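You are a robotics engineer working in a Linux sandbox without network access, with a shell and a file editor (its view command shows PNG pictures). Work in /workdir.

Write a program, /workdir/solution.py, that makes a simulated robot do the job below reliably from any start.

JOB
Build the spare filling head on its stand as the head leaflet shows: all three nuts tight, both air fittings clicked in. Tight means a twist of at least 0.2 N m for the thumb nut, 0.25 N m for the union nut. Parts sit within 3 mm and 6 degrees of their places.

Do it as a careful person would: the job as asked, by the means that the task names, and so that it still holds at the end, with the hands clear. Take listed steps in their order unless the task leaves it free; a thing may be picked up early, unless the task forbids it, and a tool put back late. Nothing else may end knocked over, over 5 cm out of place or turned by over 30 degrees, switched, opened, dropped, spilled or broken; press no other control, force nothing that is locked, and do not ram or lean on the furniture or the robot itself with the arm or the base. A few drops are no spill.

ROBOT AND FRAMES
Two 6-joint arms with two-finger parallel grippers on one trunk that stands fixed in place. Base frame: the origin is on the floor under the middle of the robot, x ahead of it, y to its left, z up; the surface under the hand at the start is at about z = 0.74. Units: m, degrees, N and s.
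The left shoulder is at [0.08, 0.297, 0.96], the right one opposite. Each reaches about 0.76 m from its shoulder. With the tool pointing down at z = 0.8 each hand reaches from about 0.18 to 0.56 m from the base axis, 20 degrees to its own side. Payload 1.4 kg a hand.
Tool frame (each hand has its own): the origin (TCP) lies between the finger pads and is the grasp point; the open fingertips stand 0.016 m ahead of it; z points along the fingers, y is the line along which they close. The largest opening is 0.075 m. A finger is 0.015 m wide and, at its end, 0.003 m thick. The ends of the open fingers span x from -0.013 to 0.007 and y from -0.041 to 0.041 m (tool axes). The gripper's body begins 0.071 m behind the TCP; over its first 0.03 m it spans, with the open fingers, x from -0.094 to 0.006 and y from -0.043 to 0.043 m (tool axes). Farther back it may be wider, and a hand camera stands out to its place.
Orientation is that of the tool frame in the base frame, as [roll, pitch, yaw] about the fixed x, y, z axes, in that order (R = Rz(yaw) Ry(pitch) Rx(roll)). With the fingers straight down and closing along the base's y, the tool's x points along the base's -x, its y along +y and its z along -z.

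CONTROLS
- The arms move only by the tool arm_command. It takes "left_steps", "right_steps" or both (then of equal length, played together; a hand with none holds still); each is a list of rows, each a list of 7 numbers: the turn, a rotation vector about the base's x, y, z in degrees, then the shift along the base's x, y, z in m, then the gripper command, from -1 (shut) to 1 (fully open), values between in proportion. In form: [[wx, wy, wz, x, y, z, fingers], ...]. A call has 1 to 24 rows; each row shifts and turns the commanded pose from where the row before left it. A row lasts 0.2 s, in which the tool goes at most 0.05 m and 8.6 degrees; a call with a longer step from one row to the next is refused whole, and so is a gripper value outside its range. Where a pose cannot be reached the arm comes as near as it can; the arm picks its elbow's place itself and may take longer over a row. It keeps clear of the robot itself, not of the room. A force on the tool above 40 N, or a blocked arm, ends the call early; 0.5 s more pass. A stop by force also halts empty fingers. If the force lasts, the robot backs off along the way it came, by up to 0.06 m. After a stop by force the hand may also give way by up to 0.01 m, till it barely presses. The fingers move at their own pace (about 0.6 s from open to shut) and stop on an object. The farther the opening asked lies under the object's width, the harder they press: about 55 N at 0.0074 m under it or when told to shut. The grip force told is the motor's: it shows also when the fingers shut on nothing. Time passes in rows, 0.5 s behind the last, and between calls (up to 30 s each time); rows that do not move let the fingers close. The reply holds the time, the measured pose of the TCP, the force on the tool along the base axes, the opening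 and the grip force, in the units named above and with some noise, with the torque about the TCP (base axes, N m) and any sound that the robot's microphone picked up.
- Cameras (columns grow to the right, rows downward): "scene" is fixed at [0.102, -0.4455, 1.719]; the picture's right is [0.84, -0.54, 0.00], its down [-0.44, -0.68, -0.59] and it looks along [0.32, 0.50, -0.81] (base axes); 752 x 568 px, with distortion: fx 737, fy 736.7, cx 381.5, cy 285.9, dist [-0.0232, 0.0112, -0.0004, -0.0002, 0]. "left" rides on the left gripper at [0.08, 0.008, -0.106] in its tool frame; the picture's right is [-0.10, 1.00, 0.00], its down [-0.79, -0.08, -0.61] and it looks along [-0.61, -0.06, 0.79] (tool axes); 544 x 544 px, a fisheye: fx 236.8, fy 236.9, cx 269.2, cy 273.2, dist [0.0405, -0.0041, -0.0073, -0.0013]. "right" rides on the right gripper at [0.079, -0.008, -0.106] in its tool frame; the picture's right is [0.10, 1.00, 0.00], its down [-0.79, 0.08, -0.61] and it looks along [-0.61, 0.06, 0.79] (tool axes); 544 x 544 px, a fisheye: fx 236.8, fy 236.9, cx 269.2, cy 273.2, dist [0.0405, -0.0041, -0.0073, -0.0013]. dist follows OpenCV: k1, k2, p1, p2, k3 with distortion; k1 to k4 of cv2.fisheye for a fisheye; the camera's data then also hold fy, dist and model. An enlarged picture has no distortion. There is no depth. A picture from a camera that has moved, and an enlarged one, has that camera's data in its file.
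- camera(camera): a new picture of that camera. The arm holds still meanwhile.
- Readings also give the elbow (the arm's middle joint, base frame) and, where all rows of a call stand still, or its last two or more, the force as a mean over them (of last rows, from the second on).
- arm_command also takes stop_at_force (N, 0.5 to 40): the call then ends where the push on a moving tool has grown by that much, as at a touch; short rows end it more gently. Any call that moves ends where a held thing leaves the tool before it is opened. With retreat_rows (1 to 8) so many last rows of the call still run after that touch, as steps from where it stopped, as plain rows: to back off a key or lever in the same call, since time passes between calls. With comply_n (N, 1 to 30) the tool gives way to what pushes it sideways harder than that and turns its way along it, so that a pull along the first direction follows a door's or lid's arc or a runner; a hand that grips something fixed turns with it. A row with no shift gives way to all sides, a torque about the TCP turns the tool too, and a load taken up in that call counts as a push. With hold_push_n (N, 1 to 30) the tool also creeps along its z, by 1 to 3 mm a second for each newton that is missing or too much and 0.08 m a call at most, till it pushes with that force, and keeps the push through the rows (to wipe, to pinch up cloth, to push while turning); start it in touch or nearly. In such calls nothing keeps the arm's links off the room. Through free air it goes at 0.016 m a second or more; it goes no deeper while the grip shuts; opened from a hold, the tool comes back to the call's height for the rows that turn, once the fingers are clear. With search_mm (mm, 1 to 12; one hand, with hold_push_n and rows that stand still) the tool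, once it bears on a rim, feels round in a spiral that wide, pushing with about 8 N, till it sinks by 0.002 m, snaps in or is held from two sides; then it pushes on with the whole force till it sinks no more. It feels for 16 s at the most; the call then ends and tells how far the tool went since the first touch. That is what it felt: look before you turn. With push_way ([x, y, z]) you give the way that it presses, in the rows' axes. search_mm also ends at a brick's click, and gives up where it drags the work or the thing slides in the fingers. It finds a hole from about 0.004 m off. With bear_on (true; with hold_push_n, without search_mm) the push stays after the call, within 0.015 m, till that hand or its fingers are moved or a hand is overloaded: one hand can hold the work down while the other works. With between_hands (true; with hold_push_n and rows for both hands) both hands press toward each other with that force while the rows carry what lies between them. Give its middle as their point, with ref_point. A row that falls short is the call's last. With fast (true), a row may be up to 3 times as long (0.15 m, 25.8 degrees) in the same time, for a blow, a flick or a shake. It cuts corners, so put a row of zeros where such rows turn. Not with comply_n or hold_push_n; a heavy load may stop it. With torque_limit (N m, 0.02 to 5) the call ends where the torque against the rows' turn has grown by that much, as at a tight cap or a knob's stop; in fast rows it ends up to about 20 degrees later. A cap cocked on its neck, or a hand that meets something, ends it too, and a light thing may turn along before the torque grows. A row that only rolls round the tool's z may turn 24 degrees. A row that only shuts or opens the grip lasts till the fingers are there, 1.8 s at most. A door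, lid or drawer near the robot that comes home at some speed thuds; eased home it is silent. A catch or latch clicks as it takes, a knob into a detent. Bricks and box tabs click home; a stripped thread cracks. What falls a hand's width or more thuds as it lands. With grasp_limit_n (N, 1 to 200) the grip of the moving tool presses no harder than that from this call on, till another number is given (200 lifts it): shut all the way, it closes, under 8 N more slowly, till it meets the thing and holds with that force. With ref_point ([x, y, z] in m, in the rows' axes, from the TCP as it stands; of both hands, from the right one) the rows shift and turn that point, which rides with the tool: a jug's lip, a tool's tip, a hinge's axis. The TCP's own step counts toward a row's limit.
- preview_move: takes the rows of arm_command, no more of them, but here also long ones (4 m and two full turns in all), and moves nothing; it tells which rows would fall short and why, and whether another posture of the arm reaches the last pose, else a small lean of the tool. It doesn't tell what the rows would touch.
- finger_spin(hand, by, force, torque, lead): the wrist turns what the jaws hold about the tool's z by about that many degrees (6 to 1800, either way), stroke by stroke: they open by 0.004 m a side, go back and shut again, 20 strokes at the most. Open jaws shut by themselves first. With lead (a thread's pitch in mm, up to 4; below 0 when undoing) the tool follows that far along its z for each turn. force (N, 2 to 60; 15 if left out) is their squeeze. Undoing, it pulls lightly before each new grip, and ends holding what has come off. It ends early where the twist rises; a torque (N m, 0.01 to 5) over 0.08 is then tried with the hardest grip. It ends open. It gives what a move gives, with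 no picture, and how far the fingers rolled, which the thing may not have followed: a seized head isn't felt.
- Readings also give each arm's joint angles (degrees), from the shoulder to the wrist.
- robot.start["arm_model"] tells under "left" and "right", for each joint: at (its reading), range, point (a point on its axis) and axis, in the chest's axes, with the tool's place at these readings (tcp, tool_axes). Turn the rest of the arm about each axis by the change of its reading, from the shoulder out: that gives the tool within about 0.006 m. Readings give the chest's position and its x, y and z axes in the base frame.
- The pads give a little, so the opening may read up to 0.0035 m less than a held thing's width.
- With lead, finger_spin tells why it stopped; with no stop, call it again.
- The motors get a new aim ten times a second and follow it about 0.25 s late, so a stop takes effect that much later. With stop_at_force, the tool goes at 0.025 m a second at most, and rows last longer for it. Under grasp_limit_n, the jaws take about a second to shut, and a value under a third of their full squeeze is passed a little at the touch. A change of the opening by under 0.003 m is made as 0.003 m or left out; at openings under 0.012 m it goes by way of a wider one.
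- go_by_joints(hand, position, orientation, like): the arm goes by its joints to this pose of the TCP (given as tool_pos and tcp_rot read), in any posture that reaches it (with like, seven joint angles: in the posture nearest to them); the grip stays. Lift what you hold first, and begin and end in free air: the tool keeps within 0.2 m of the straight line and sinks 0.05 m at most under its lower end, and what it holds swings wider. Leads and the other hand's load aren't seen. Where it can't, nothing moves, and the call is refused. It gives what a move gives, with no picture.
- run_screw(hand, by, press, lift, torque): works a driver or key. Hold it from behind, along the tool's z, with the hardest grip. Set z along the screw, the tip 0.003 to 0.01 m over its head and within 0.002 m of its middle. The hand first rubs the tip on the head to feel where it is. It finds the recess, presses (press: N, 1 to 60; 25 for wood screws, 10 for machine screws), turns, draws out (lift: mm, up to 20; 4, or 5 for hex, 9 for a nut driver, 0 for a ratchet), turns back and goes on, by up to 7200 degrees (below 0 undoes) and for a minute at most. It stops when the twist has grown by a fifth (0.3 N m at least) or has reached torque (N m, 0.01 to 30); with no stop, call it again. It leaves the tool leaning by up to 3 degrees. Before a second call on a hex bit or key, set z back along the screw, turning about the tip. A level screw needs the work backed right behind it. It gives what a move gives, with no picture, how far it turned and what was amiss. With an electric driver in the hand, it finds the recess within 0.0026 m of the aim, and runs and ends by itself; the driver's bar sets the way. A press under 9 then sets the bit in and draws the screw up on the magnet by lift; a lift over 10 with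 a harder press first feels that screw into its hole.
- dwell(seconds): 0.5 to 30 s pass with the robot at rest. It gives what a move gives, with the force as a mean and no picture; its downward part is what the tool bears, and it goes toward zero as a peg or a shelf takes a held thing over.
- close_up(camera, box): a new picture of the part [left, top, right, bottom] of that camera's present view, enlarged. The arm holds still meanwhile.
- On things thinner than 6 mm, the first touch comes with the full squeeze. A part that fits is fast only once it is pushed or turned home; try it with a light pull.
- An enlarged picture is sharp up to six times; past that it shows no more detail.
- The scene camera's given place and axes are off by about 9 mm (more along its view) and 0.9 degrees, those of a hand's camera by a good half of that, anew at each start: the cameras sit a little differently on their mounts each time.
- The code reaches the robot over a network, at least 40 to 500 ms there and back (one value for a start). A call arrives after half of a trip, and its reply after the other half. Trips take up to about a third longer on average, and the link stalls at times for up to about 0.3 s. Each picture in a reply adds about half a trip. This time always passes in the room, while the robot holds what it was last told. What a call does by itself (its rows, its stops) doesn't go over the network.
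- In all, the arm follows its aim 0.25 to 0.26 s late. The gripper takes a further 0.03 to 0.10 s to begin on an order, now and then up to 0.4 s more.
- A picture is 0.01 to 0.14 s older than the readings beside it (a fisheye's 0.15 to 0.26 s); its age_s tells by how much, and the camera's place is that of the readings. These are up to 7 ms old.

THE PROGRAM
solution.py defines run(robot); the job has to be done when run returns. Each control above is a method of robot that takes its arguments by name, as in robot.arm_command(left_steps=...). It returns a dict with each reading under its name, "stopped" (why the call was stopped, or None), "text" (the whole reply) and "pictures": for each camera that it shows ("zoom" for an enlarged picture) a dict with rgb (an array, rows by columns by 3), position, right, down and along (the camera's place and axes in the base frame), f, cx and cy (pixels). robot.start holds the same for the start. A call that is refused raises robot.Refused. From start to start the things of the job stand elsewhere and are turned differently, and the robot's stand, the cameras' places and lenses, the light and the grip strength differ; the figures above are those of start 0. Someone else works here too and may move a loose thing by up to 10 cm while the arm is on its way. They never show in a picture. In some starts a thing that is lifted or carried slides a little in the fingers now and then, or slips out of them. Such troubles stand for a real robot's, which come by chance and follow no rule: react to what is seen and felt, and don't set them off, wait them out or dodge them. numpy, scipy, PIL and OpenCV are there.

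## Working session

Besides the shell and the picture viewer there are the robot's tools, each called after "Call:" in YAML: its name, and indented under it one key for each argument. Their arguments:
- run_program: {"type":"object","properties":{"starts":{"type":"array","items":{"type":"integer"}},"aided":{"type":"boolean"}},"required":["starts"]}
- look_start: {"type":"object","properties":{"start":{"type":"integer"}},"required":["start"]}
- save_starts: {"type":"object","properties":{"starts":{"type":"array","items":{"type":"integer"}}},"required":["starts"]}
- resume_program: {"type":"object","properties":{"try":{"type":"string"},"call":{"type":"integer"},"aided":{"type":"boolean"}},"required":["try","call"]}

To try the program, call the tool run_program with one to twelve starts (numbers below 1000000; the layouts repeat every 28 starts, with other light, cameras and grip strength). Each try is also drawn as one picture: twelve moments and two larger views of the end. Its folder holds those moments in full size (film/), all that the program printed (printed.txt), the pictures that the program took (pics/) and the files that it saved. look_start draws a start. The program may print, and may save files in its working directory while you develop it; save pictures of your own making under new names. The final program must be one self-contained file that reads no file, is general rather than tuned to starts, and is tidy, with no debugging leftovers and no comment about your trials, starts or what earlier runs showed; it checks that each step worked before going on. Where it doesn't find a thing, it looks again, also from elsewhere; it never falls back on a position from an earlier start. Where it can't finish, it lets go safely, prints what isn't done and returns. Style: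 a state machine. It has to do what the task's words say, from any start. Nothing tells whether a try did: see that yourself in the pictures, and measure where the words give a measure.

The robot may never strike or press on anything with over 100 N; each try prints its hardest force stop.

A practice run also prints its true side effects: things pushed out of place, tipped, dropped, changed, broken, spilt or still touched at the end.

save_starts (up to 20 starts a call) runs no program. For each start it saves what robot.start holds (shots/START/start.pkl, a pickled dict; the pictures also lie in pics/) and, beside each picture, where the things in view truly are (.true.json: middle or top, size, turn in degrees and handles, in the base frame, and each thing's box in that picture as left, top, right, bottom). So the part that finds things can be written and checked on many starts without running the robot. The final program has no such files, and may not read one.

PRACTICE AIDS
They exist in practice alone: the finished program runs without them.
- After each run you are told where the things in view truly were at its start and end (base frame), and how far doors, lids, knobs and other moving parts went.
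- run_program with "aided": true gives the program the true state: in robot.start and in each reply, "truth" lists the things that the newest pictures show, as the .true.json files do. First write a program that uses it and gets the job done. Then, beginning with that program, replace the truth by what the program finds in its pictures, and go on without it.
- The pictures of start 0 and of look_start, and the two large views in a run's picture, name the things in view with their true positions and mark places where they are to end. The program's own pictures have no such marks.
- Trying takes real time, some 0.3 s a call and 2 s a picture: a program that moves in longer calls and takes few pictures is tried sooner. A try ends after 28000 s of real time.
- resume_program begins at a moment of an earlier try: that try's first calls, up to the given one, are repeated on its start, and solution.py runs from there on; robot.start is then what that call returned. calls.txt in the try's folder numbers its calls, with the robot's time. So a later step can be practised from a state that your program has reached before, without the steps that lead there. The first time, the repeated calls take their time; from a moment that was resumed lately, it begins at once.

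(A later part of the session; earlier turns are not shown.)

```bash
cd /workdir && cat src/f_arm.py src/g_parts.py src/h_sight.py
```

```text
# --------------------------------------------------------------------------
# Moving an arm whose joints are soft and stick
# --------------------------------------------------------------------------

class Trouble(Exception):
    """A step did not go as planned."""


class Arm:
    """Drives one arm by its joints. All poses are in world axes."""
    STIFFNESS = np.array([80, 80, 80, 10, 10, 10])
    BIAS = np.array([[0, -0.15, -0.23, 0.17, 0, 0], [0, 0, 0.28, -0.27, 0.4, 0]]) * DEG
    DRAG = np.array([[0.63, 1.22, 1.18, 1.41, 1.18, 1.0], [0, 2.7, 0.3, 0.39, 0, 0]]) * DEG
    YIELD = np.array([0.35, 0.65, 0.5, 0.4, 0.4, 0.42])
    SCATTER = np.array([0.1, 0.2, 0.2, 0.05, 0.05, 0.06]) * DEG
    STRIDE = np.array([5, 5, 6, 8, 8, 8]) * DEG
    JOINTS = np.arange(6)

    def __init__(self, robot, hand, calibration):
        self.robot, self.hand, self.calibration = robot, hand, calibration
        self.chain = calibration.chains[hand]
        self.part, self.hold = None, np.eye(4)
        self.read(robot.start)
        self.aim, self.grip = self.q, OPEN
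        self.drag, self.kick = np.zeros((2, 6)), np.full((2, 6), 1.33)

    def read(self, reply):
        self.reply, self.q = reply, self.chain.read(reply, self.hand)
        self.opening = reply[self.hand + "_opening"]
        if self.part is not None:
            self.part.T = self.T @ self.hold

    def carry(self, part):
        """From now on this part (or nothing) rides with the tool."""
        self.part = part
        if part is not None:
            self.hold = inv(self.T) @ part.T

    def frames(self, q=None):
        return self.calibration.frames(self.hand, self.q if q is None else q)

    @property
    def T(self):
        return self.frames()[-1]

    def solve(self, T):
        return self.calibration.solve(self.hand, T)

    def jacobian(self, q, point):
        """Twist of the tool about one of its points, for each joint."""
        return carry(self.frames(q)[-1][:3, :3] @ point) @ self.calibration.jacobian(self.hand, q)

    def strain(self, q, force, point):
        """How far the aim must lead the joints for a point of the tool to exert this force."""
        return self.jacobian(q, point)[:3].T @ force / self.STIFFNESS

    def slack(self, q):
        """The aim at which the joints rest in the middle of their friction."""
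        aim = q + self.BIAS[0] + self.BIAS[1] * Calibration.levers(q)
        if self.part is None:
            return aim
        return aim + self.strain(q, EZ * self.part.kind.weight, apply(self.hold, self.part.shape.middle))

    def rows(self, aims):
        """The rows that lead through these aims, each with the aim that it ends on."""
        lowest = np.maximum(self.chain.low, [-9, -9, 5 * DEG - math.atan2(*Chain.FORE), -9, -9, -9])
        ahead, here, rows = [np.clip(aim, lowest, self.chain.high) for aim in aims[::-1]], self.aim, []
        while ahead:
            shift, turn = gap(self.chain.tool(here), self.chain.tool(ahead[-1]))
            if norm(shift) > 49 * MM or norm(turn) > 8.5 * DEG:
                ahead.append((here + ahead[-1]) / 2)
            else:
                here = ahead.pop()
                rows.append(([*np.round(turn / DEG, 5), *np.round(shift, 7), 2 * self.grip / OPEN - 1], here))
        return rows

    def send(self, aims, **options):
        rows = self.rows(aims)
        for batch in np.array_split(np.arange(len(rows)), math.ceil(len(rows) / 24)):
            steps = [list(map(float, rows[index][0])) for index in batch]
            self.read(self.robot.arm_command(**{self.hand + "_steps": steps}, **options))
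            self.aim = rows[batch[-1]][1]
            if self.reply["stopped"]:
                self.aim = self.q
                raise Trouble(f"the {self.hand} arm stopped: {self.reply['stopped']}")
            if any("out of reach" in key for key in self.reply):
                self.retake()
                raise Trouble(f"the {self.hand} arm fell short")

    def retake(self):
        """Aims the arm at where it is, so that its aim is known again."""
        self.aim = self.q
        position, orientation, angles = (self.reply[self.hand + key] for key in ("_tool_pos", "_tcp_rot", "_joint angles"))
        self.read(self.robot.go_by_joints(hand=self.hand, position=position, orientation=orientation, like=angles))

    def fingers(self, opening, force=200):
        self.grip = float(np.clip(opening, 0, OPEN))
        self.send([self.aim], grasp_limit_n=force)

    def lead(self, q, step):
        """How far the aim must run ahead of the joints for them to slide along a step."""
        drag = self.DRAG[0] + self.DRAG[1] * Calibration.levers(q) + self.drag[(step > 0) * 1, self.JOINTS]
        return np.clip(step / (0.1 * DEG), -1, 1) * drag

    def track(self, postures, pace):
        """Aims that draw the joints through these postures, slowly at first and at the end."""
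        postures = np.array([self.q, *postures])
        steps = np.diff(postures, axis=0)
        lengths = []
        for q, step in zip(postures, steps):
            twist = self.chain.jacobian(q + step / 2) @ step
            lengths.append(max(*abs(step) / self.STRIDE, norm(twist[:3]) / (38 * MM), norm(twist[3:]) / (7 * DEG), 1e-6))
        marks = np.cumsum([0, *lengths]) / pace
        speeds = np.array([0.1, 0.5] + [1] * max(0, math.ceil(marks[-1] - 1.45)) + [0.6, 0.2, 0.05])
        aims = []
        for mark in np.cumsum(speeds) * marks[-1] / speeds.sum():
            leg = min(np.searchsorted(marks, mark), len(steps)) - 1
            q = postures[leg] + steps[leg] * (mark - marks[leg]) * pace / lengths[leg]
            aims.append(self.slack(q) + self.lead(q, steps[leg]))
        return aims

    def glide(self, postures, pace=1.0, free=True):
        """Moves through these postures; in free air it learns the friction from where it ends."""
        last = postures[-1] - [self.q, *postures][-2]
        self.send(self.track(postures, pace) + [self.slack(postures[-1])])
        if free:
            short = np.clip((postures[-1] - self.q) * np.sign(last), -0.6 * DEG, 0.6 * DEG)
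            self.drag[(last > 0) * 1, self.JOINTS] += 0.15 * short * (abs(last) > DEG)

    def line(self, goal):
        """Postures along the straight way to a pose."""
        T = self.T
        shift, turn = gap(T, goal)
        count = math.ceil(max(norm(shift) / (25 * MM), norm(turn) / (10 * DEG), 0.1))
        return list(self.solve(np.array([between(T, goal, (k + 1) / count) for k in range(count)])))

    def nudge(self, step):
        """Shifts the joints by a small step, with a brief tug that just overcomes their friction."""
        before, side, way = self.q, ((step > 0) * 1, self.JOINTS), np.sign(step)
        tug = self.kick[side] * self.lead(before, way) + step / self.YIELD
        self.send([self.slack(before) + tug, self.slack(before + step)])
        moved = (self.q - before) * way
        short = np.clip((abs(step) - moved) / self.YIELD / self.DRAG[0], -0.4, 0.4)
        stuck = moved < np.minimum(0.04 * DEG, abs(step) / 2)
        self.kick[side] = np.clip(self.kick[side] + abs(way) * (0.25 * short + 0.06 * stuck), 0.8, 2.2)

    def settle(self, goal, point, way=EZ, across=MM, along=1.5 * MM, turn=1.5 * DEG, tries=8):
        """Nudges the arm till a point of the tool is where the goal has it, across and along a way."""
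        def weights(across):
            W = np.eye(6) / turn
            W[:3, :3] = np.eye(3) / across + np.outer(way, way) * (1 / along - 1 / across)
            return W

        def best_step(W, joints):
            options = []
            for count in range(1, len(joints) + 1):
                for some in map(list, itertools.combinations(joints, count)):
                    A, step = W @ J[:, some], np.zeros(6)
                    step[some] = np.linalg.lstsq(A, W @ miss, rcond=None)[0]
                    left = norm(W @ (miss - J @ step))
                    options.append((left ** 2 + norm(A * self.SCATTER[some]) ** 2 / 2, left, step))
            return min(options, key=lambda option: option[0])[1:]

        for attempt in range(tries + 1):
            T, J = self.T, self.jacobian(self.q, point)
            miss = np.concatenate([apply(goal, point) - apply(T, point), gap(T, goal)[1]])
            if norm(weights(across) @ miss) < 1 or attempt == tries:
                return attempt < tries
            left, step = best_step(weights(across), (3, 4, 5))
            if left > 0.75 and attempt < tries - 3:
                step = best_step(weights(max(across, 2.5 * MM)), range(6))[1]
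            if abs(step).max() > 1.2 * DEG:
                self.glide([self.q + step], pace=0.3)
            else:
                self.nudge(step)

    def relax(self):
        self.send([self.slack(self.q)])

    def press(self, postures, point, force, shake=0.0, rounds=1, pace=0.3):
        """Moves through these postures and ends bearing down on a point, shaking the wrist if asked."""
        q = postures[-1]
        aims, push = self.track(postures, pace), self.strain(q, -EZ * force, point)
        firm = aims[-1] + push
        aims += [aims[-1] + push * share for share in np.linspace(0, 1, 2 + int(force / 5))[1:]]
        if shake:
            firm[3:] = (self.slack(q) + push)[3:]
            sway = abs(self.lead(q, np.ones(6))) + shake
            for k in range(1, 6 * rounds + 1):
                aims.append(firm + sway * min(1, k / 4) * [0, 0, 0, math.cos(k), math.sin(k), math.cos(1.6 * k)])
        self.send(aims + [firm])


# --------------------------------------------------------------------------
# The job: what goes where, in the leaflet's order
# --------------------------------------------------------------------------

class Kind:
    """A kind of part. Lengths are given in mm, angles in degrees.

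    seat: height of its foot once it is fitted. pinches: where the fingertips
    go, as a point, the turn of the hand and the width. gates: heights over the
    seat at which it enters a close fit. rests: the tilts at which it can lie.
    folds: how many turns about its axis look alike (0: all). drop: how far
    over the seat the fingers have to let go.
    """
    TILTS = np.array([*range(-130, 141, 10), 35, 45, 55]) * DEG

    def __init__(self, name, shape, weight, seat, pinches, gates, rests, folds=0, squeeze=200, drop=0, nose=0, fixing=None):
        self.name, self.shape, self.weight, self.folds, self.squeeze = name, shape, weight, folds, squeeze
        self.seat, self.gates, self.drop, self.fixing = seat * MM, np.array(gates) * MM, drop * MM, fixing
        self.nose, self.turn = nose * MM, min(1.5 * DEG, 0.6 * MM / shape.radius * (1 if folds else 2))
        self.pinches = [(np.array(point) * MM, turn * DEG, width * MM) for point, turn, width in pinches]
        self.turns = hinge(2, np.linspace(0, 2 * math.pi, folds or 24, endpoint=False))
        self.points = shape.creases(max(4 * MM, shape.radius / 6))[:, :3]
        self.rests = [self.resting(rot(EY * tilt * DEG) @ rot(EZ * roll * DEG)) for tilt in rests
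                      for roll in ((0, 90) if folds and tilt % 180 else (0,))]

    def resting(self, rotation):
        """The pose with this rotation on the table, its middle over the origin."""
        middle = rotation @ self.shape.middle
        return pose((-middle[0], -middle[1], -(self.points @ rotation[2]).min()), rotation)

    def grips(self):
        """Poses of the tool in the part's axes, with the width held and the tool's tilt."""
        found = []
        for (point, turn, width), tilt in itertools.product(self.pinches, self.TILTS):
            rise = (6 * abs(math.sin(tilt)) + 4.5 * max(math.cos(tilt), 0)) * MM
            T = pose(point + EZ * rise, leaning(turn, tilt)) @ pose(-PAD + EZ * 2 * MM * (width > 35 * MM and tilt > 1))
            fingers = both_fingers(width + 6 * MM)
            if self.shape.distance(apply(T, np.vstack([fingers, HAND_BALLS])[:, :3])).min() > 1.5 * MM:
                found.append((T, width, tilt))
        return [np.array(column) for column in zip(*found)]

    def nearest(self, goal, T):
        """Of the poses that look like the goal, the one nearest to T."""
        if not self.folds:
            return pose(goal[:3, 3], rot(swing(T[:3, 2], goal[:3, 2])) @ T[:3, :3])
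        return max(goal @ self.turns, key=lambda option: option[:3, 0] @ T[:3, 0])


def around(height, width, turns=(0,)):
    return [((0, 0, height), turn, width) for turn in turns]


BUFFERS = Kind("buffer", BUFFER, 0.05, 78, around(2.5, 22), [36], [0, 90])
THUMB_NUTS = Kind("thumb nut", THUMB_NUT, 0.4, 100, around(8.5, 26), [14], [0, 90, 180], fixing="screw")
STEPS = [
    (BUFFERS, -POST_X, None),
    (BUFFERS, POST_X, None),
    (Kind("drip dish", DISH, 0.2, 8, [((x, 0, 8), turn, 1.8) for x in (39.1,) for turn in (90, 270)]
          + [((0, y, 8), turn, 1.8) for y in (26.1,) for turn in (0, 180)], [5], [0, 180], folds=2), VALVE_X, None),
    (Kind("carrier plate", PLATE, 2.5, 90, [((-4, 0, 1), turn, 31) for turn in (90, 270)]
          + [((-4, 0, 1), turn, 60) for turn in (0, 180)], [24], [0], folds=1), 0, None),
    (THUMB_NUTS, -POST_X, None),
    (THUMB_NUTS, POST_X, None),
    (Kind("valve body", VALVE_BODY, 2.0, 45.5, around(66, 49, range(0, 180, 15)), [54.5, 6.7], [0, 90, 180], folds=2),
     VALVE_X, PLATE),
    (Kind("nozzle liner", LINER, 0.8, 34, around(92, 41), [74.5], [0, 58, 70, 82, 90, 180], drop=2, nose=16), VALVE_X, VALVE_BODY),
    (Kind("valve stem", STEM, 0.6, 56, around(86, 10), [25], [0, 83], nose=30), VALVE_X, LINER),
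    (Kind("valve gasket", GASKET, 0.03, 124.5, around(-1.5, 49), [12.5], [0], squeeze=5, drop=3), VALVE_X, LINER),
    (Kind("valve spring", SPRING, 0.05, 115.6, around(15, 25), [21.5], [0, 90], drop=9), VALVE_X, LINER),
    (Kind("air cylinder", CYLINDER, 1.2, 129.5, around(33, 40), [7.5], [0, 97, 180]), VALVE_X, LINER),
    (Kind("union nut", UNION_NUT, 1.2, 113, around(18, 58.5), [34], [0, 90, 180], nose=30, fixing="screw"), VALVE_X, CYLINDER),
    (Kind("photo eye", PHOTO_EYE, 0.2, 80, around(30, 14.7), [20], [0, 93]), EYE_X, PLATE),
    (Kind("cap gripper", CAP_GRIPPER, 1.0, 41.2, around(67, 31.8, [90]) + around(67, 27.8), [58.8, 36.8], [0, 85, 180],
          folds=2), WINDOW_X, PLATE),
    (Kind("black air fitting", BLACK_FITTING, 0.05, 112.2, around(16, 12.6), [9], [0, 91, 180], fixing="click"),
     WINDOW_X, CAP_GRIPPER),
    (Kind("blue air fitting", BLUE_FITTING, 0.05, 168.5, around(16, 14.6), [9], [0, 91, 180], fixing="click"),
     VALVE_X, CYLINDER),
]


class Part(Body):
    """A part of the job, to be fitted into its host. Its pose T is None while its place is unknown."""

    def __init__(self, kind, x, host):
        super().__init__(kind.shape, None)
        self.kind, self.host, self.drawn = kind, host, pose((x * MM, 0, kind.seat))
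        self.seated, self.done, self.handled = False, False, 0

    @property
    def seat(self):
        """Its place as drawn, shifted by the play that its host has taken up."""
        if self.host is None or not self.host.seated:
            return self.drawn
        mouth = np.append(self.drawn[:2, 3], self.host.kind.seat + self.host.shape.high[2])
        play = apply(self.host.T @ inv(self.host.kind.nearest(self.host.drawn, self.host.T)), mouth) - mouth
        return shifted(self.drawn, np.clip(play, -1.5 * MM, 1.5 * MM) * [1, 1, 0])

    def floor(self, T):
        return apply(T, self.kind.points)[:, 2].min()


class World:
    """All that is known to be on and around the bench."""
    AREA = np.array([[-428, -270], [550, 320]]) * MM

    def __init__(self):
        self.table, self.stand = Body(TABLE, pose()), Body(STAND, pose())
        self.posts = [Body(POST, pose(EX * x * MM)) for x in (-POST_X, POST_X)]
        self.holder, self.rest = Body(HOLDER, pose((-0.26, -0.05, 0))), Body(REST, pose((0.29, -0.16, 0)))
        self.bench = [self.stand, *self.posts, self.holder, self.rest, self.table]
        self.surroundings, self.leaflet = Body(SURROUNDINGS, pose()), Body(LEAFLET, pose(EY * 0.1))
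        self.parts = []
        for kind, x, host in STEPS:
            self.parts.append(Part(kind, x, next((part for part in self.parts if part.shape is host), None)))

    def fixed(self, but=None):
        return self.bench + [part for part in self.parts if part.seated and part is not but]

    def loose(self):
        return [part for part in self.parts if part.T is not None and not part.seated]

    def bodies(self, *but):
        return [*self.bench, self.leaflet] + [part for part in self.parts if part.T is not None and part not in but]

    def before(self, part):
        """The bench as it will be when it is this part's turn, without the loose parts."""
        return [*self.bench, self.leaflet] + [Body(p.shape, p.drawn) for p in self.parts[:self.parts.index(part)]]

    def grid(self, step):
        xs, ys = (np.arange(low + step / 2, high, step) for low, high in self.AREA.T)
        return np.stack([*np.meshgrid(xs, ys), np.zeros((len(ys), len(xs)))], -1)


# --------------------------------------------------------------------------
# Taking pictures whose viewpoints are known
# --------------------------------------------------------------------------

class Eyes:
    """The three cameras."""
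    MOST_ZOOM = 6
    SCENE_SPREAD = np.diag([5 * MM, 5 * MM, 8 * MM] + [0.9 * DEG] * 3)

    def __init__(self, robot, arms, calibration, world):
        self.robot, self.arms, self.calibration, self.world = robot, arms, calibration, world
        self.first = robot.start["pictures"]
        self.mounts = {hand: inv(arm.chain.tool(arm.q)) @ View(self.first[hand]).told for hand, arm in arms.items()}
        self.scene = calibration.base @ View(self.first["scene"]).told

    def view(self, camera, picture=None, postures=None):
        """A view from this camera with the arms where they are, or in other postures."""
        view = View(picture or self.first[camera])
        frames = {hand: arm.frames((postures or {}).get(hand)) for hand, arm in self.arms.items()}
        view.camera = camera
        view.T = self.scene if camera == "scene" else frames[camera][-1] @ self.mounts[camera]
        for hand, arm in self.arms.items():
            view.screens += arm_bodies(frames[hand], arm.opening, hand != camera)
        return view

    def take(self, camera):
        return self.view(camera, self.robot.camera(camera=camera)["pictures"][camera])

    def enlarge(self, camera, middle, zoom):
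        size = self.view(camera).lens.size
        span = np.rint(size / np.clip(zoom, 1.5, self.MOST_ZOOM))
        corner = np.clip(np.rint(middle - span / 2), 0, size - span)
        reply = self.robot.close_up(camera=camera, box=[int(edge) for edge in (*corner, *corner + span)])
        return self.view(camera, reply["pictures"]["zoom"])

    def zoom(self, camera, points):
        """An enlarged picture that just holds these points."""
        whole = self.view(camera)
        pixels = np.clip(whole.pixels(points), 0, whole.lens.size)
        low, high = pixels.min(0), pixels.max(0)
        return self.enlarge(camera, (low + high) / 2, (whole.lens.size / (high - low + 1)).min())

    def visible(self, view, points, bodies=()):
        return view.lens.covers(view.pixels(points)) & in_sight(points, view.eye, [*view.screens, *bodies])

    def tiles(self, camera, points, zoom, most):
        """Enlarged pictures that together show these points."""
        whole = self.view(camera)
        pixels = whole.pixels(points[self.visible(whole, points, [self.world.leaflet])])
        half, enough, views = whole.lens.size / zoom / 2, len(pixels) / 50, []
        while len(pixels) > enough and len(views) < most:
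            inside = (abs(pixels[:, None] - pixels) < half - 3).all(-1)
            chosen = inside[inside.sum(1).argmax()]
            views.append(self.enlarge(camera, (pixels[chosen].min(0) + pixels[chosen].max(0)) / 2, zoom))
            pixels = pixels[~chosen]
        return views

    def register(self, views, but=None):
        """Corrects the pose of views from one place by the fixed things in them; tells if it could."""
        camera = views[0].camera
        arm = self.arms.get(camera)
        if arm is None:
            about, spread = np.zeros(3), self.SCENE_SPREAD / 10
        else:
            about, spread = arm.T[:3, 3], root(self.calibration.doubt(camera, arm.q))
        match = Match(views, self.world.fixed(but), self.world.bodies(), about).fit(spread)
        if match.support < 0.3 or match.count < 60:
            return False
        for view in views:
            view.T = inv(match.M) @ view.T
        if arm is not None and match.support > 0.38:
            self.calibration.learn(camera, arm.q, inv(match.M) @ arm.T, match.information / 2)
        return True

    def find_bench(self):
        """Finds the bench and the leaflet in the scene camera's picture."""
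        view = self.take("scene")
        match = Match([view], self.world.bench, spacing=3).search(twists([EX * 0.25, EY * 0.12]), 2)
        view.T, base = inv(match.M) @ view.T, inv(match.M) @ self.calibration.base
        match = Match([view], self.world.bench, spacing=3).fit(self.SCENE_SPREAD)
        if match.support < 0.3:
            raise Trouble("the stand is not in sight")
        self.scene = view.T = inv(match.M) @ view.T
        self.calibration.begin(base)
        tries = [Match([view], [Body(LEAFLET_EDGES, hinge(2, turn * DEG, EY * 0.15))], about=EY * 0.15)
                 .search(twists([EX * 0.16, EY * 0.09]), 2) for turn in range(-20, 21, 2)]
        best = max(tries, key=lambda match: match.score).refine(twists([EX * 0.1, EY * 0.1], [EZ * 3 * DEG]))
        self.world.leaflet.T = best.M @ best.bodies[0].T

    def find_mount(self, hand):
        """Finds how a hand's camera sits, by the fingers in its pictures."""
        arm = self.arms[hand]
        views = [self.take(hand), self.zoom(hand, apply(arm.T, np.array(box((-20, 10), (-28, 28), (-10, 20))) * MM))]
        fingers = [Body(shape, pose(EY * side * arm.opening / 2)) for side, shape in FINGER_EDGES.items()]
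        for view in views:
            view.T, view.screens = self.mounts[hand], []
        rough = Match(views[:1], fingers, about=views[0].eye, spacing=2).search(twists(np.eye(3) * 14 * MM), 1.5)
        rough.refine(np.diag([5 * MM] * 3 + [0.5 * DEG] * 3))
        fine = Match(views, fingers, about=views[0].eye, spacing=3)
        fine.twist = rough.twist
        fine.refine(np.diag([5 * MM] * 3 + [0.5 * DEG] * 3), (4, 3, 2, 1.5))
        if fine.support > 0.5:
            self.mounts[hand] = inv(fine.M) @ self.mounts[hand]
        return fine.support > 0.5
```

```bash
cd /workdir && cat src/j_plan.py
```

```text
# --------------------------------------------------------------------------
# Planning: grips, places to set a part down, and ways through the air
# --------------------------------------------------------------------------

PARK = np.array([0, -40, 35, 75, 0, 0]) * DEG
HOVER = 28 * MM


@dataclasses.dataclass
class Move:
    """One carry of a part: the tool's poses at both ends, and the part's pose at the end."""
    cost: float
    part: Part
    arm: Arm
    width: float
    opening: float
    grip: np.ndarray
    place: np.ndarray
    goal: np.ndarray
    final: bool


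class Planner:
    MARGINS = (9 * MM, 5.5 * MM)
    ROOMY, AIRY = 8 * MM, 18 * MM

    def __init__(self, arms, calibration, world):
        self.arms, self.calibration, self.world = arms, calibration, world

    def slack(self, arm, postures, opening, bodies, enough, floor=None, load=()):
        """How far the arm keeps clear beyond its margins; fingertips may come down to a floor."""
        centres, radii = arm_balls(arm.frames(postures), opening, load)
        if floor is not None:
            centres[..., 2] += np.clip(floor + 9 * MM - centres[..., 2], 0, 4.5 * MM) * (radii < 2.6 * MM)
        return clearance(centres, radii, [*bodies, self.world.surroundings, Body(TRUNK, self.calibration.base)], enough)

    def entry(self, part):
        """The height over its seat at which a part is well clear of what it goes into."""
        lifts = np.arange(0, 140, 2) * MM
        points = apply(part.drawn, part.kind.points) + lifts[:, None, None] * EZ
        far = clearance(points, np.zeros(points.shape[1]), self.world.before(part), 20 * MM)
        return lifts[far < 11 * MM].max()

    def effort(self, arm, tools, lifts):
        """How awkward these tool poses are for an arm, and its postures there at each lift."""
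        postures = arm.solve(np.stack([shifted(tools, EZ * lift) for lift in lifts], -3))
        room = arm.chain.room(postures).min(-1)
        cost = 2 * np.maximum(0, 1 - room / (22 * DEG)) ** 2 + postures[..., 0, 4:] ** 2 @ [0.5, 0.25]
        return np.where(room > 4.5 * DEG, cost, np.inf), postures

    def holds(self, arm, part, T, lift, bodies=None, seat=False, wanted=True):
        """For each grip of a part at pose T: the least cost, the tool's pose and the opening."""
        grips, widths, tilts = part.kind.grips
        if not part.kind.folds and abs(T[2, 2]) < 0.9:
            T = T @ hinge(2, bearing(T[2, :2]))
        tools = T @ part.kind.turns @ grips[:, None]
        cost, postures = self.effort(arm, tools, np.linspace(0, 1, 3) ** 1.5 * lift)
        cost[(abs(tools[..., 2, 1]) > 0.2) | (tools[..., 2, 2] > 0.2) | ~np.reshape(wanted, (-1, 1))] = np.inf
        cost += ((np.arccos(np.clip(-tools[..., 2, 2], -1, 1)) - 20 * DEG) / ((40 if seat else 60) * DEG)) ** 2
        openings = np.zeros(cost.shape)
        for width in np.unique(widths) if bodies is not None else ():
            chosen = np.nonzero(np.isfinite(cost) & (widths == width)[:, None])
            if len(chosen[0]):
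                tried = np.minimum(width + 2 * np.array(self.MARGINS), OPEN)
                slack = np.array([self.slack(arm, postures[chosen].reshape(-1, 6), opening, bodies, self.ROOMY,
                                             part.floor(T)).reshape(-1, 3).min(1) for opening in tried])
                crowding = np.where(slack > 0, 2 * (1 - slack / self.ROOMY) ** 2, np.inf) + [[0], [0.3 * (not seat)]]
                cost[chosen] += crowding.min(0)
                openings[chosen] = tried[crowding.argmin(0)]
        best = np.arange(len(cost)), cost.argmin(1)
        return cost[best], tools[best], openings[best]

    def seat_holds(self, arm, part, bodies):
        T = shifted(part.drawn, EZ * part.kind.drop)
        return self.holds(arm, part, T, self.entry(part) - part.kind.drop, bodies, seat=True)

    @functools.lru_cache(maxsize=40)
    def later_holds(self, arm, part):
        return self.seat_holds(arm, part, self.world.before(part))

    @staticmethod
    def move(part, arm, pick, place, goal, final):
        best = (pick[0] + place[0]).argmin()
        return Move(pick[0][best] + place[0][best], part, arm, part.kind.grips[1][best], pick[2][best],
                    inv(part.T) @ pick[1][best], place[1][best], goal, final)

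    def direct(self, part, bodies):
        """The best move that takes a part straight to its seat; its cost may be infinite."""
        moves = []
        for arm in self.arms.values():
            pick = self.holds(arm, part, part.T, HOVER, bodies)
            moves.append(self.move(part, arm, pick, self.seat_holds(arm, part, bodies), part.seat, True))
        return min(moves, key=lambda move: move.cost)

    def onward(self, part, T, bodies=None):
        """The cost of taking a part from pose T to its seat when its turn has come."""
        costs = []
        for arm in self.arms.values():
            seat = self.later_holds(arm, part)[0]
            costs.append((self.holds(arm, part, T, HOVER, bodies, wanted=np.isfinite(seat))[0] + seat).min())
        return min(costs)

    def spots(self, part):
        """Free places on the table, each with a cost for how cramped it is."""
        cells = self.world.grid(15 * MM).reshape(-1, 3)
        columns = cells[:, None] + np.array([4, 20, 60])[:, None] * EZ * MM
        things = [body for body in self.world.bodies(part) if body is not self.world.table]
        free = np.minimum(clearance(columns, np.zeros(3), things, 0.2), (cells[:, :2] - self.world.AREA[0]).min(1))
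        free -= np.sort(part.shape.high - part.shape.low)[1] / 2
        shoulders = np.array([apply(self.calibration.base, arm.chain.foot) for arm in self.arms.values()])
        away = np.linalg.norm((cells[:, None] - shoulders)[..., :2], axis=-1)
        cost = 2 * np.maximum(0, 1 - free / (45 * MM)) ** 2
        rank = np.where(free > 12 * MM, cost + (away.min(1) / 0.1 - 3.6) ** 2 + away.max(1) / 0.3, np.inf)
        found = []
        while len(found) < 10 and np.isfinite(rank.min()):
            found.append((cells[rank.argmin()], cost[rank.argmin()]))
            rank[np.linalg.norm(cells - found[-1][0], axis=1) < 60 * MM] = np.inf
        return found

    def stage(self, part, keep_clear=None):
        """The best move that sets a part down where it can be taken to its seat from, or None."""
        bodies = self.world.bodies(part)
        picks = {arm: self.holds(arm, part, part.T, HOVER, bodies) for arm in self.arms.values()}
        picks = {arm: pick for arm, pick in picks.items() if np.isfinite(pick[0]).any()}
        things = [body for body in bodies if body is not self.world.table]
        rests = [rest for rest in part.kind.rests if rest[2, 2] > 0.9 or (abs(rest[2, 2]) < 0.13 and part.T[2, 2] < 0.9)]
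        options = []
        for (spot, cramped), rest in itertools.product(self.spots(part) if picks else (), rests):
            period = 360 if rest[2, 2] < 0.9 else 360 // (part.kind.folds or 360)
            for turn in range(0, period, 30):
                T = hinge(2, turn * DEG, spot) @ rest
                points = apply(T, part.kind.points)
                if clearance(points[None], np.zeros(len(points)), things, 20 * MM)[0] < 10 * MM:
                    continue
                if keep_clear is not None and norm(spot - keep_clear) < 0.15:
                    continue
                onward = self.onward(part, T) if part.T[2, 2] > -0.9 else min(self.onward(part, T), 9)
                for arm, pick in picks.items() if np.isfinite(onward) else ():
                    options.append((cramped + onward + (pick[0] + self.holds(arm, part, T, HOVER)[0]).min(), cramped, arm, T))
        moves, later = [], self.world.before(part) + [p for p in self.world.loose() if p is not part]
        for hope, cramped, arm, T in sorted(options, key=lambda option: option[0])[:40]:
            if not np.isfinite(hope) or len(moves) == 5:
                break
            place = self.holds(arm, part, T, HOVER, bodies, wanted=np.isfinite(picks[arm][0]))
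            move = self.move(part, arm, picks[arm], place, T, False)
            if np.isfinite(move.cost) and part.T[2, 2] > -0.9:
                move.cost += cramped + self.onward(part, T, later)
            if np.isfinite(move.cost):
                moves.append(move)
        return min(moves, key=lambda move: move.cost, default=None)

    def unblock(self, part):
        """A move that takes away the nearest loose part that hems this one in, or None."""
        near = sorted((p for p in self.world.loose() if p is not part), key=lambda p: norm(p.middle - part.middle))
        for hope in (self.direct, self.any_hold):
            for count, neighbour in enumerate(near):
                if np.isfinite(hope(part, self.world.bodies(part, *near[:count + 1])).cost):
                    move = self.stage(neighbour, keep_clear=part.middle)
                    if move:
                        return move
        return None

    def any_hold(self, part, bodies):
        picks = [(arm, self.holds(arm, part, part.T, HOVER, bodies)) for arm in self.arms.values()]
        return min((self.move(part, arm, pick, pick, part.T, False) for arm, pick in picks), key=lambda move: move.cost)

    def in_the_way(self, part):
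        """Tells if a loose part has to be moved before the head is built up over it or in front of it."""
        points = abs(apply(part.T, part.kind.points))
        if ((points[:, 0] < 145 * MM) & (points[:, 1] < 45 * MM)).any():
            return True
        later = self.any_hold(part, self.world.before(part)).cost
        return later > self.any_hold(part, self.world.before(self.world.parts[0])).cost + 3

    def plan(self, part):
        """The next move toward seating a part."""
        direct = self.direct(part, self.world.bodies(part))
        staged = self.stage(part) if direct.cost > 6 else None
        if staged and staged.cost < direct.cost + 1 - 2 * part.handled:
            return staged
        return direct if np.isfinite(direct.cost) else self.unblock(part)

    def ladder(self, arm, q):
        """Ways out of a posture: straight up by more and more, and then also back."""
        T = arm.frames(q)[-1]
        back = (apply(self.calibration.base, arm.chain.foot) - T[:3, 3]) * [1, 1, 0]
        back *= max(0, 1 - 0.3 / norm(back))
        ways, up = [[q]], [q]
        for lift in np.array([25, 55, 95, 140, 190, 245, 300]) * MM:
            if T[2, 3] + lift < 0.36:
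                over, aside = (np.clip(arm.solve(shifted(T, EZ * lift + shift)), arm.chain.low + 4 * DEG,
                                       arm.chain.high - 4 * DEG) for shift in (0, back))
                up = up + [over]
                ways += [up, up + [aside]]
        return ways

    def route(self, arm, goal):
        """Postures that lead an arm to this one clear of everything, or None."""
        mate = self.arms[other(arm.hand)]
        bodies = self.world.bodies(arm.part) + arm_bodies(mate.frames(), mate.opening)
        load = [np.insert(apply(arm.hold, arm.part.kind.points), 3, 0, axis=1)] if arm.part else []

        @functools.cache
        def slack(a, b):
            postures = np.linspace(a, b, 2 + int(max(abs(np.subtract(a, b)) * [3, 3, 2, 1.5, 1, 1]) / (6 * DEG)))
            return self.slack(arm, postures, max(arm.opening, arm.grip), bodies, self.AIRY, load=load).min()

        def length(way):
            return (abs(np.diff(way, axis=0)) / Arm.STRIDE).max(1).sum()

        def climbs(way):
            least = min(slack(way[0], way[0]) - 1.5 * MM, 3 * MM)
            return all(slack(a, b) >= least for a, b in itertools.pairwise(way))

        outs, ins = ([way for way in (list(map(tuple, way)) for way in self.ladder(arm, q)) if climbs(way)]
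                     for q in (arm.q, goal))
        ways = sorted(itertools.product(outs, ins), key=lambda pair: length(pair[0] + pair[1][::-1]))
        for wanted in (self.AIRY, self.AIRY / 2, 2 * MM):
            for out, home in ways:
                if slack(out[-1], home[-1]) >= wanted:
                    return list(np.array(out[1:] + home[::-1]))
        return None
```

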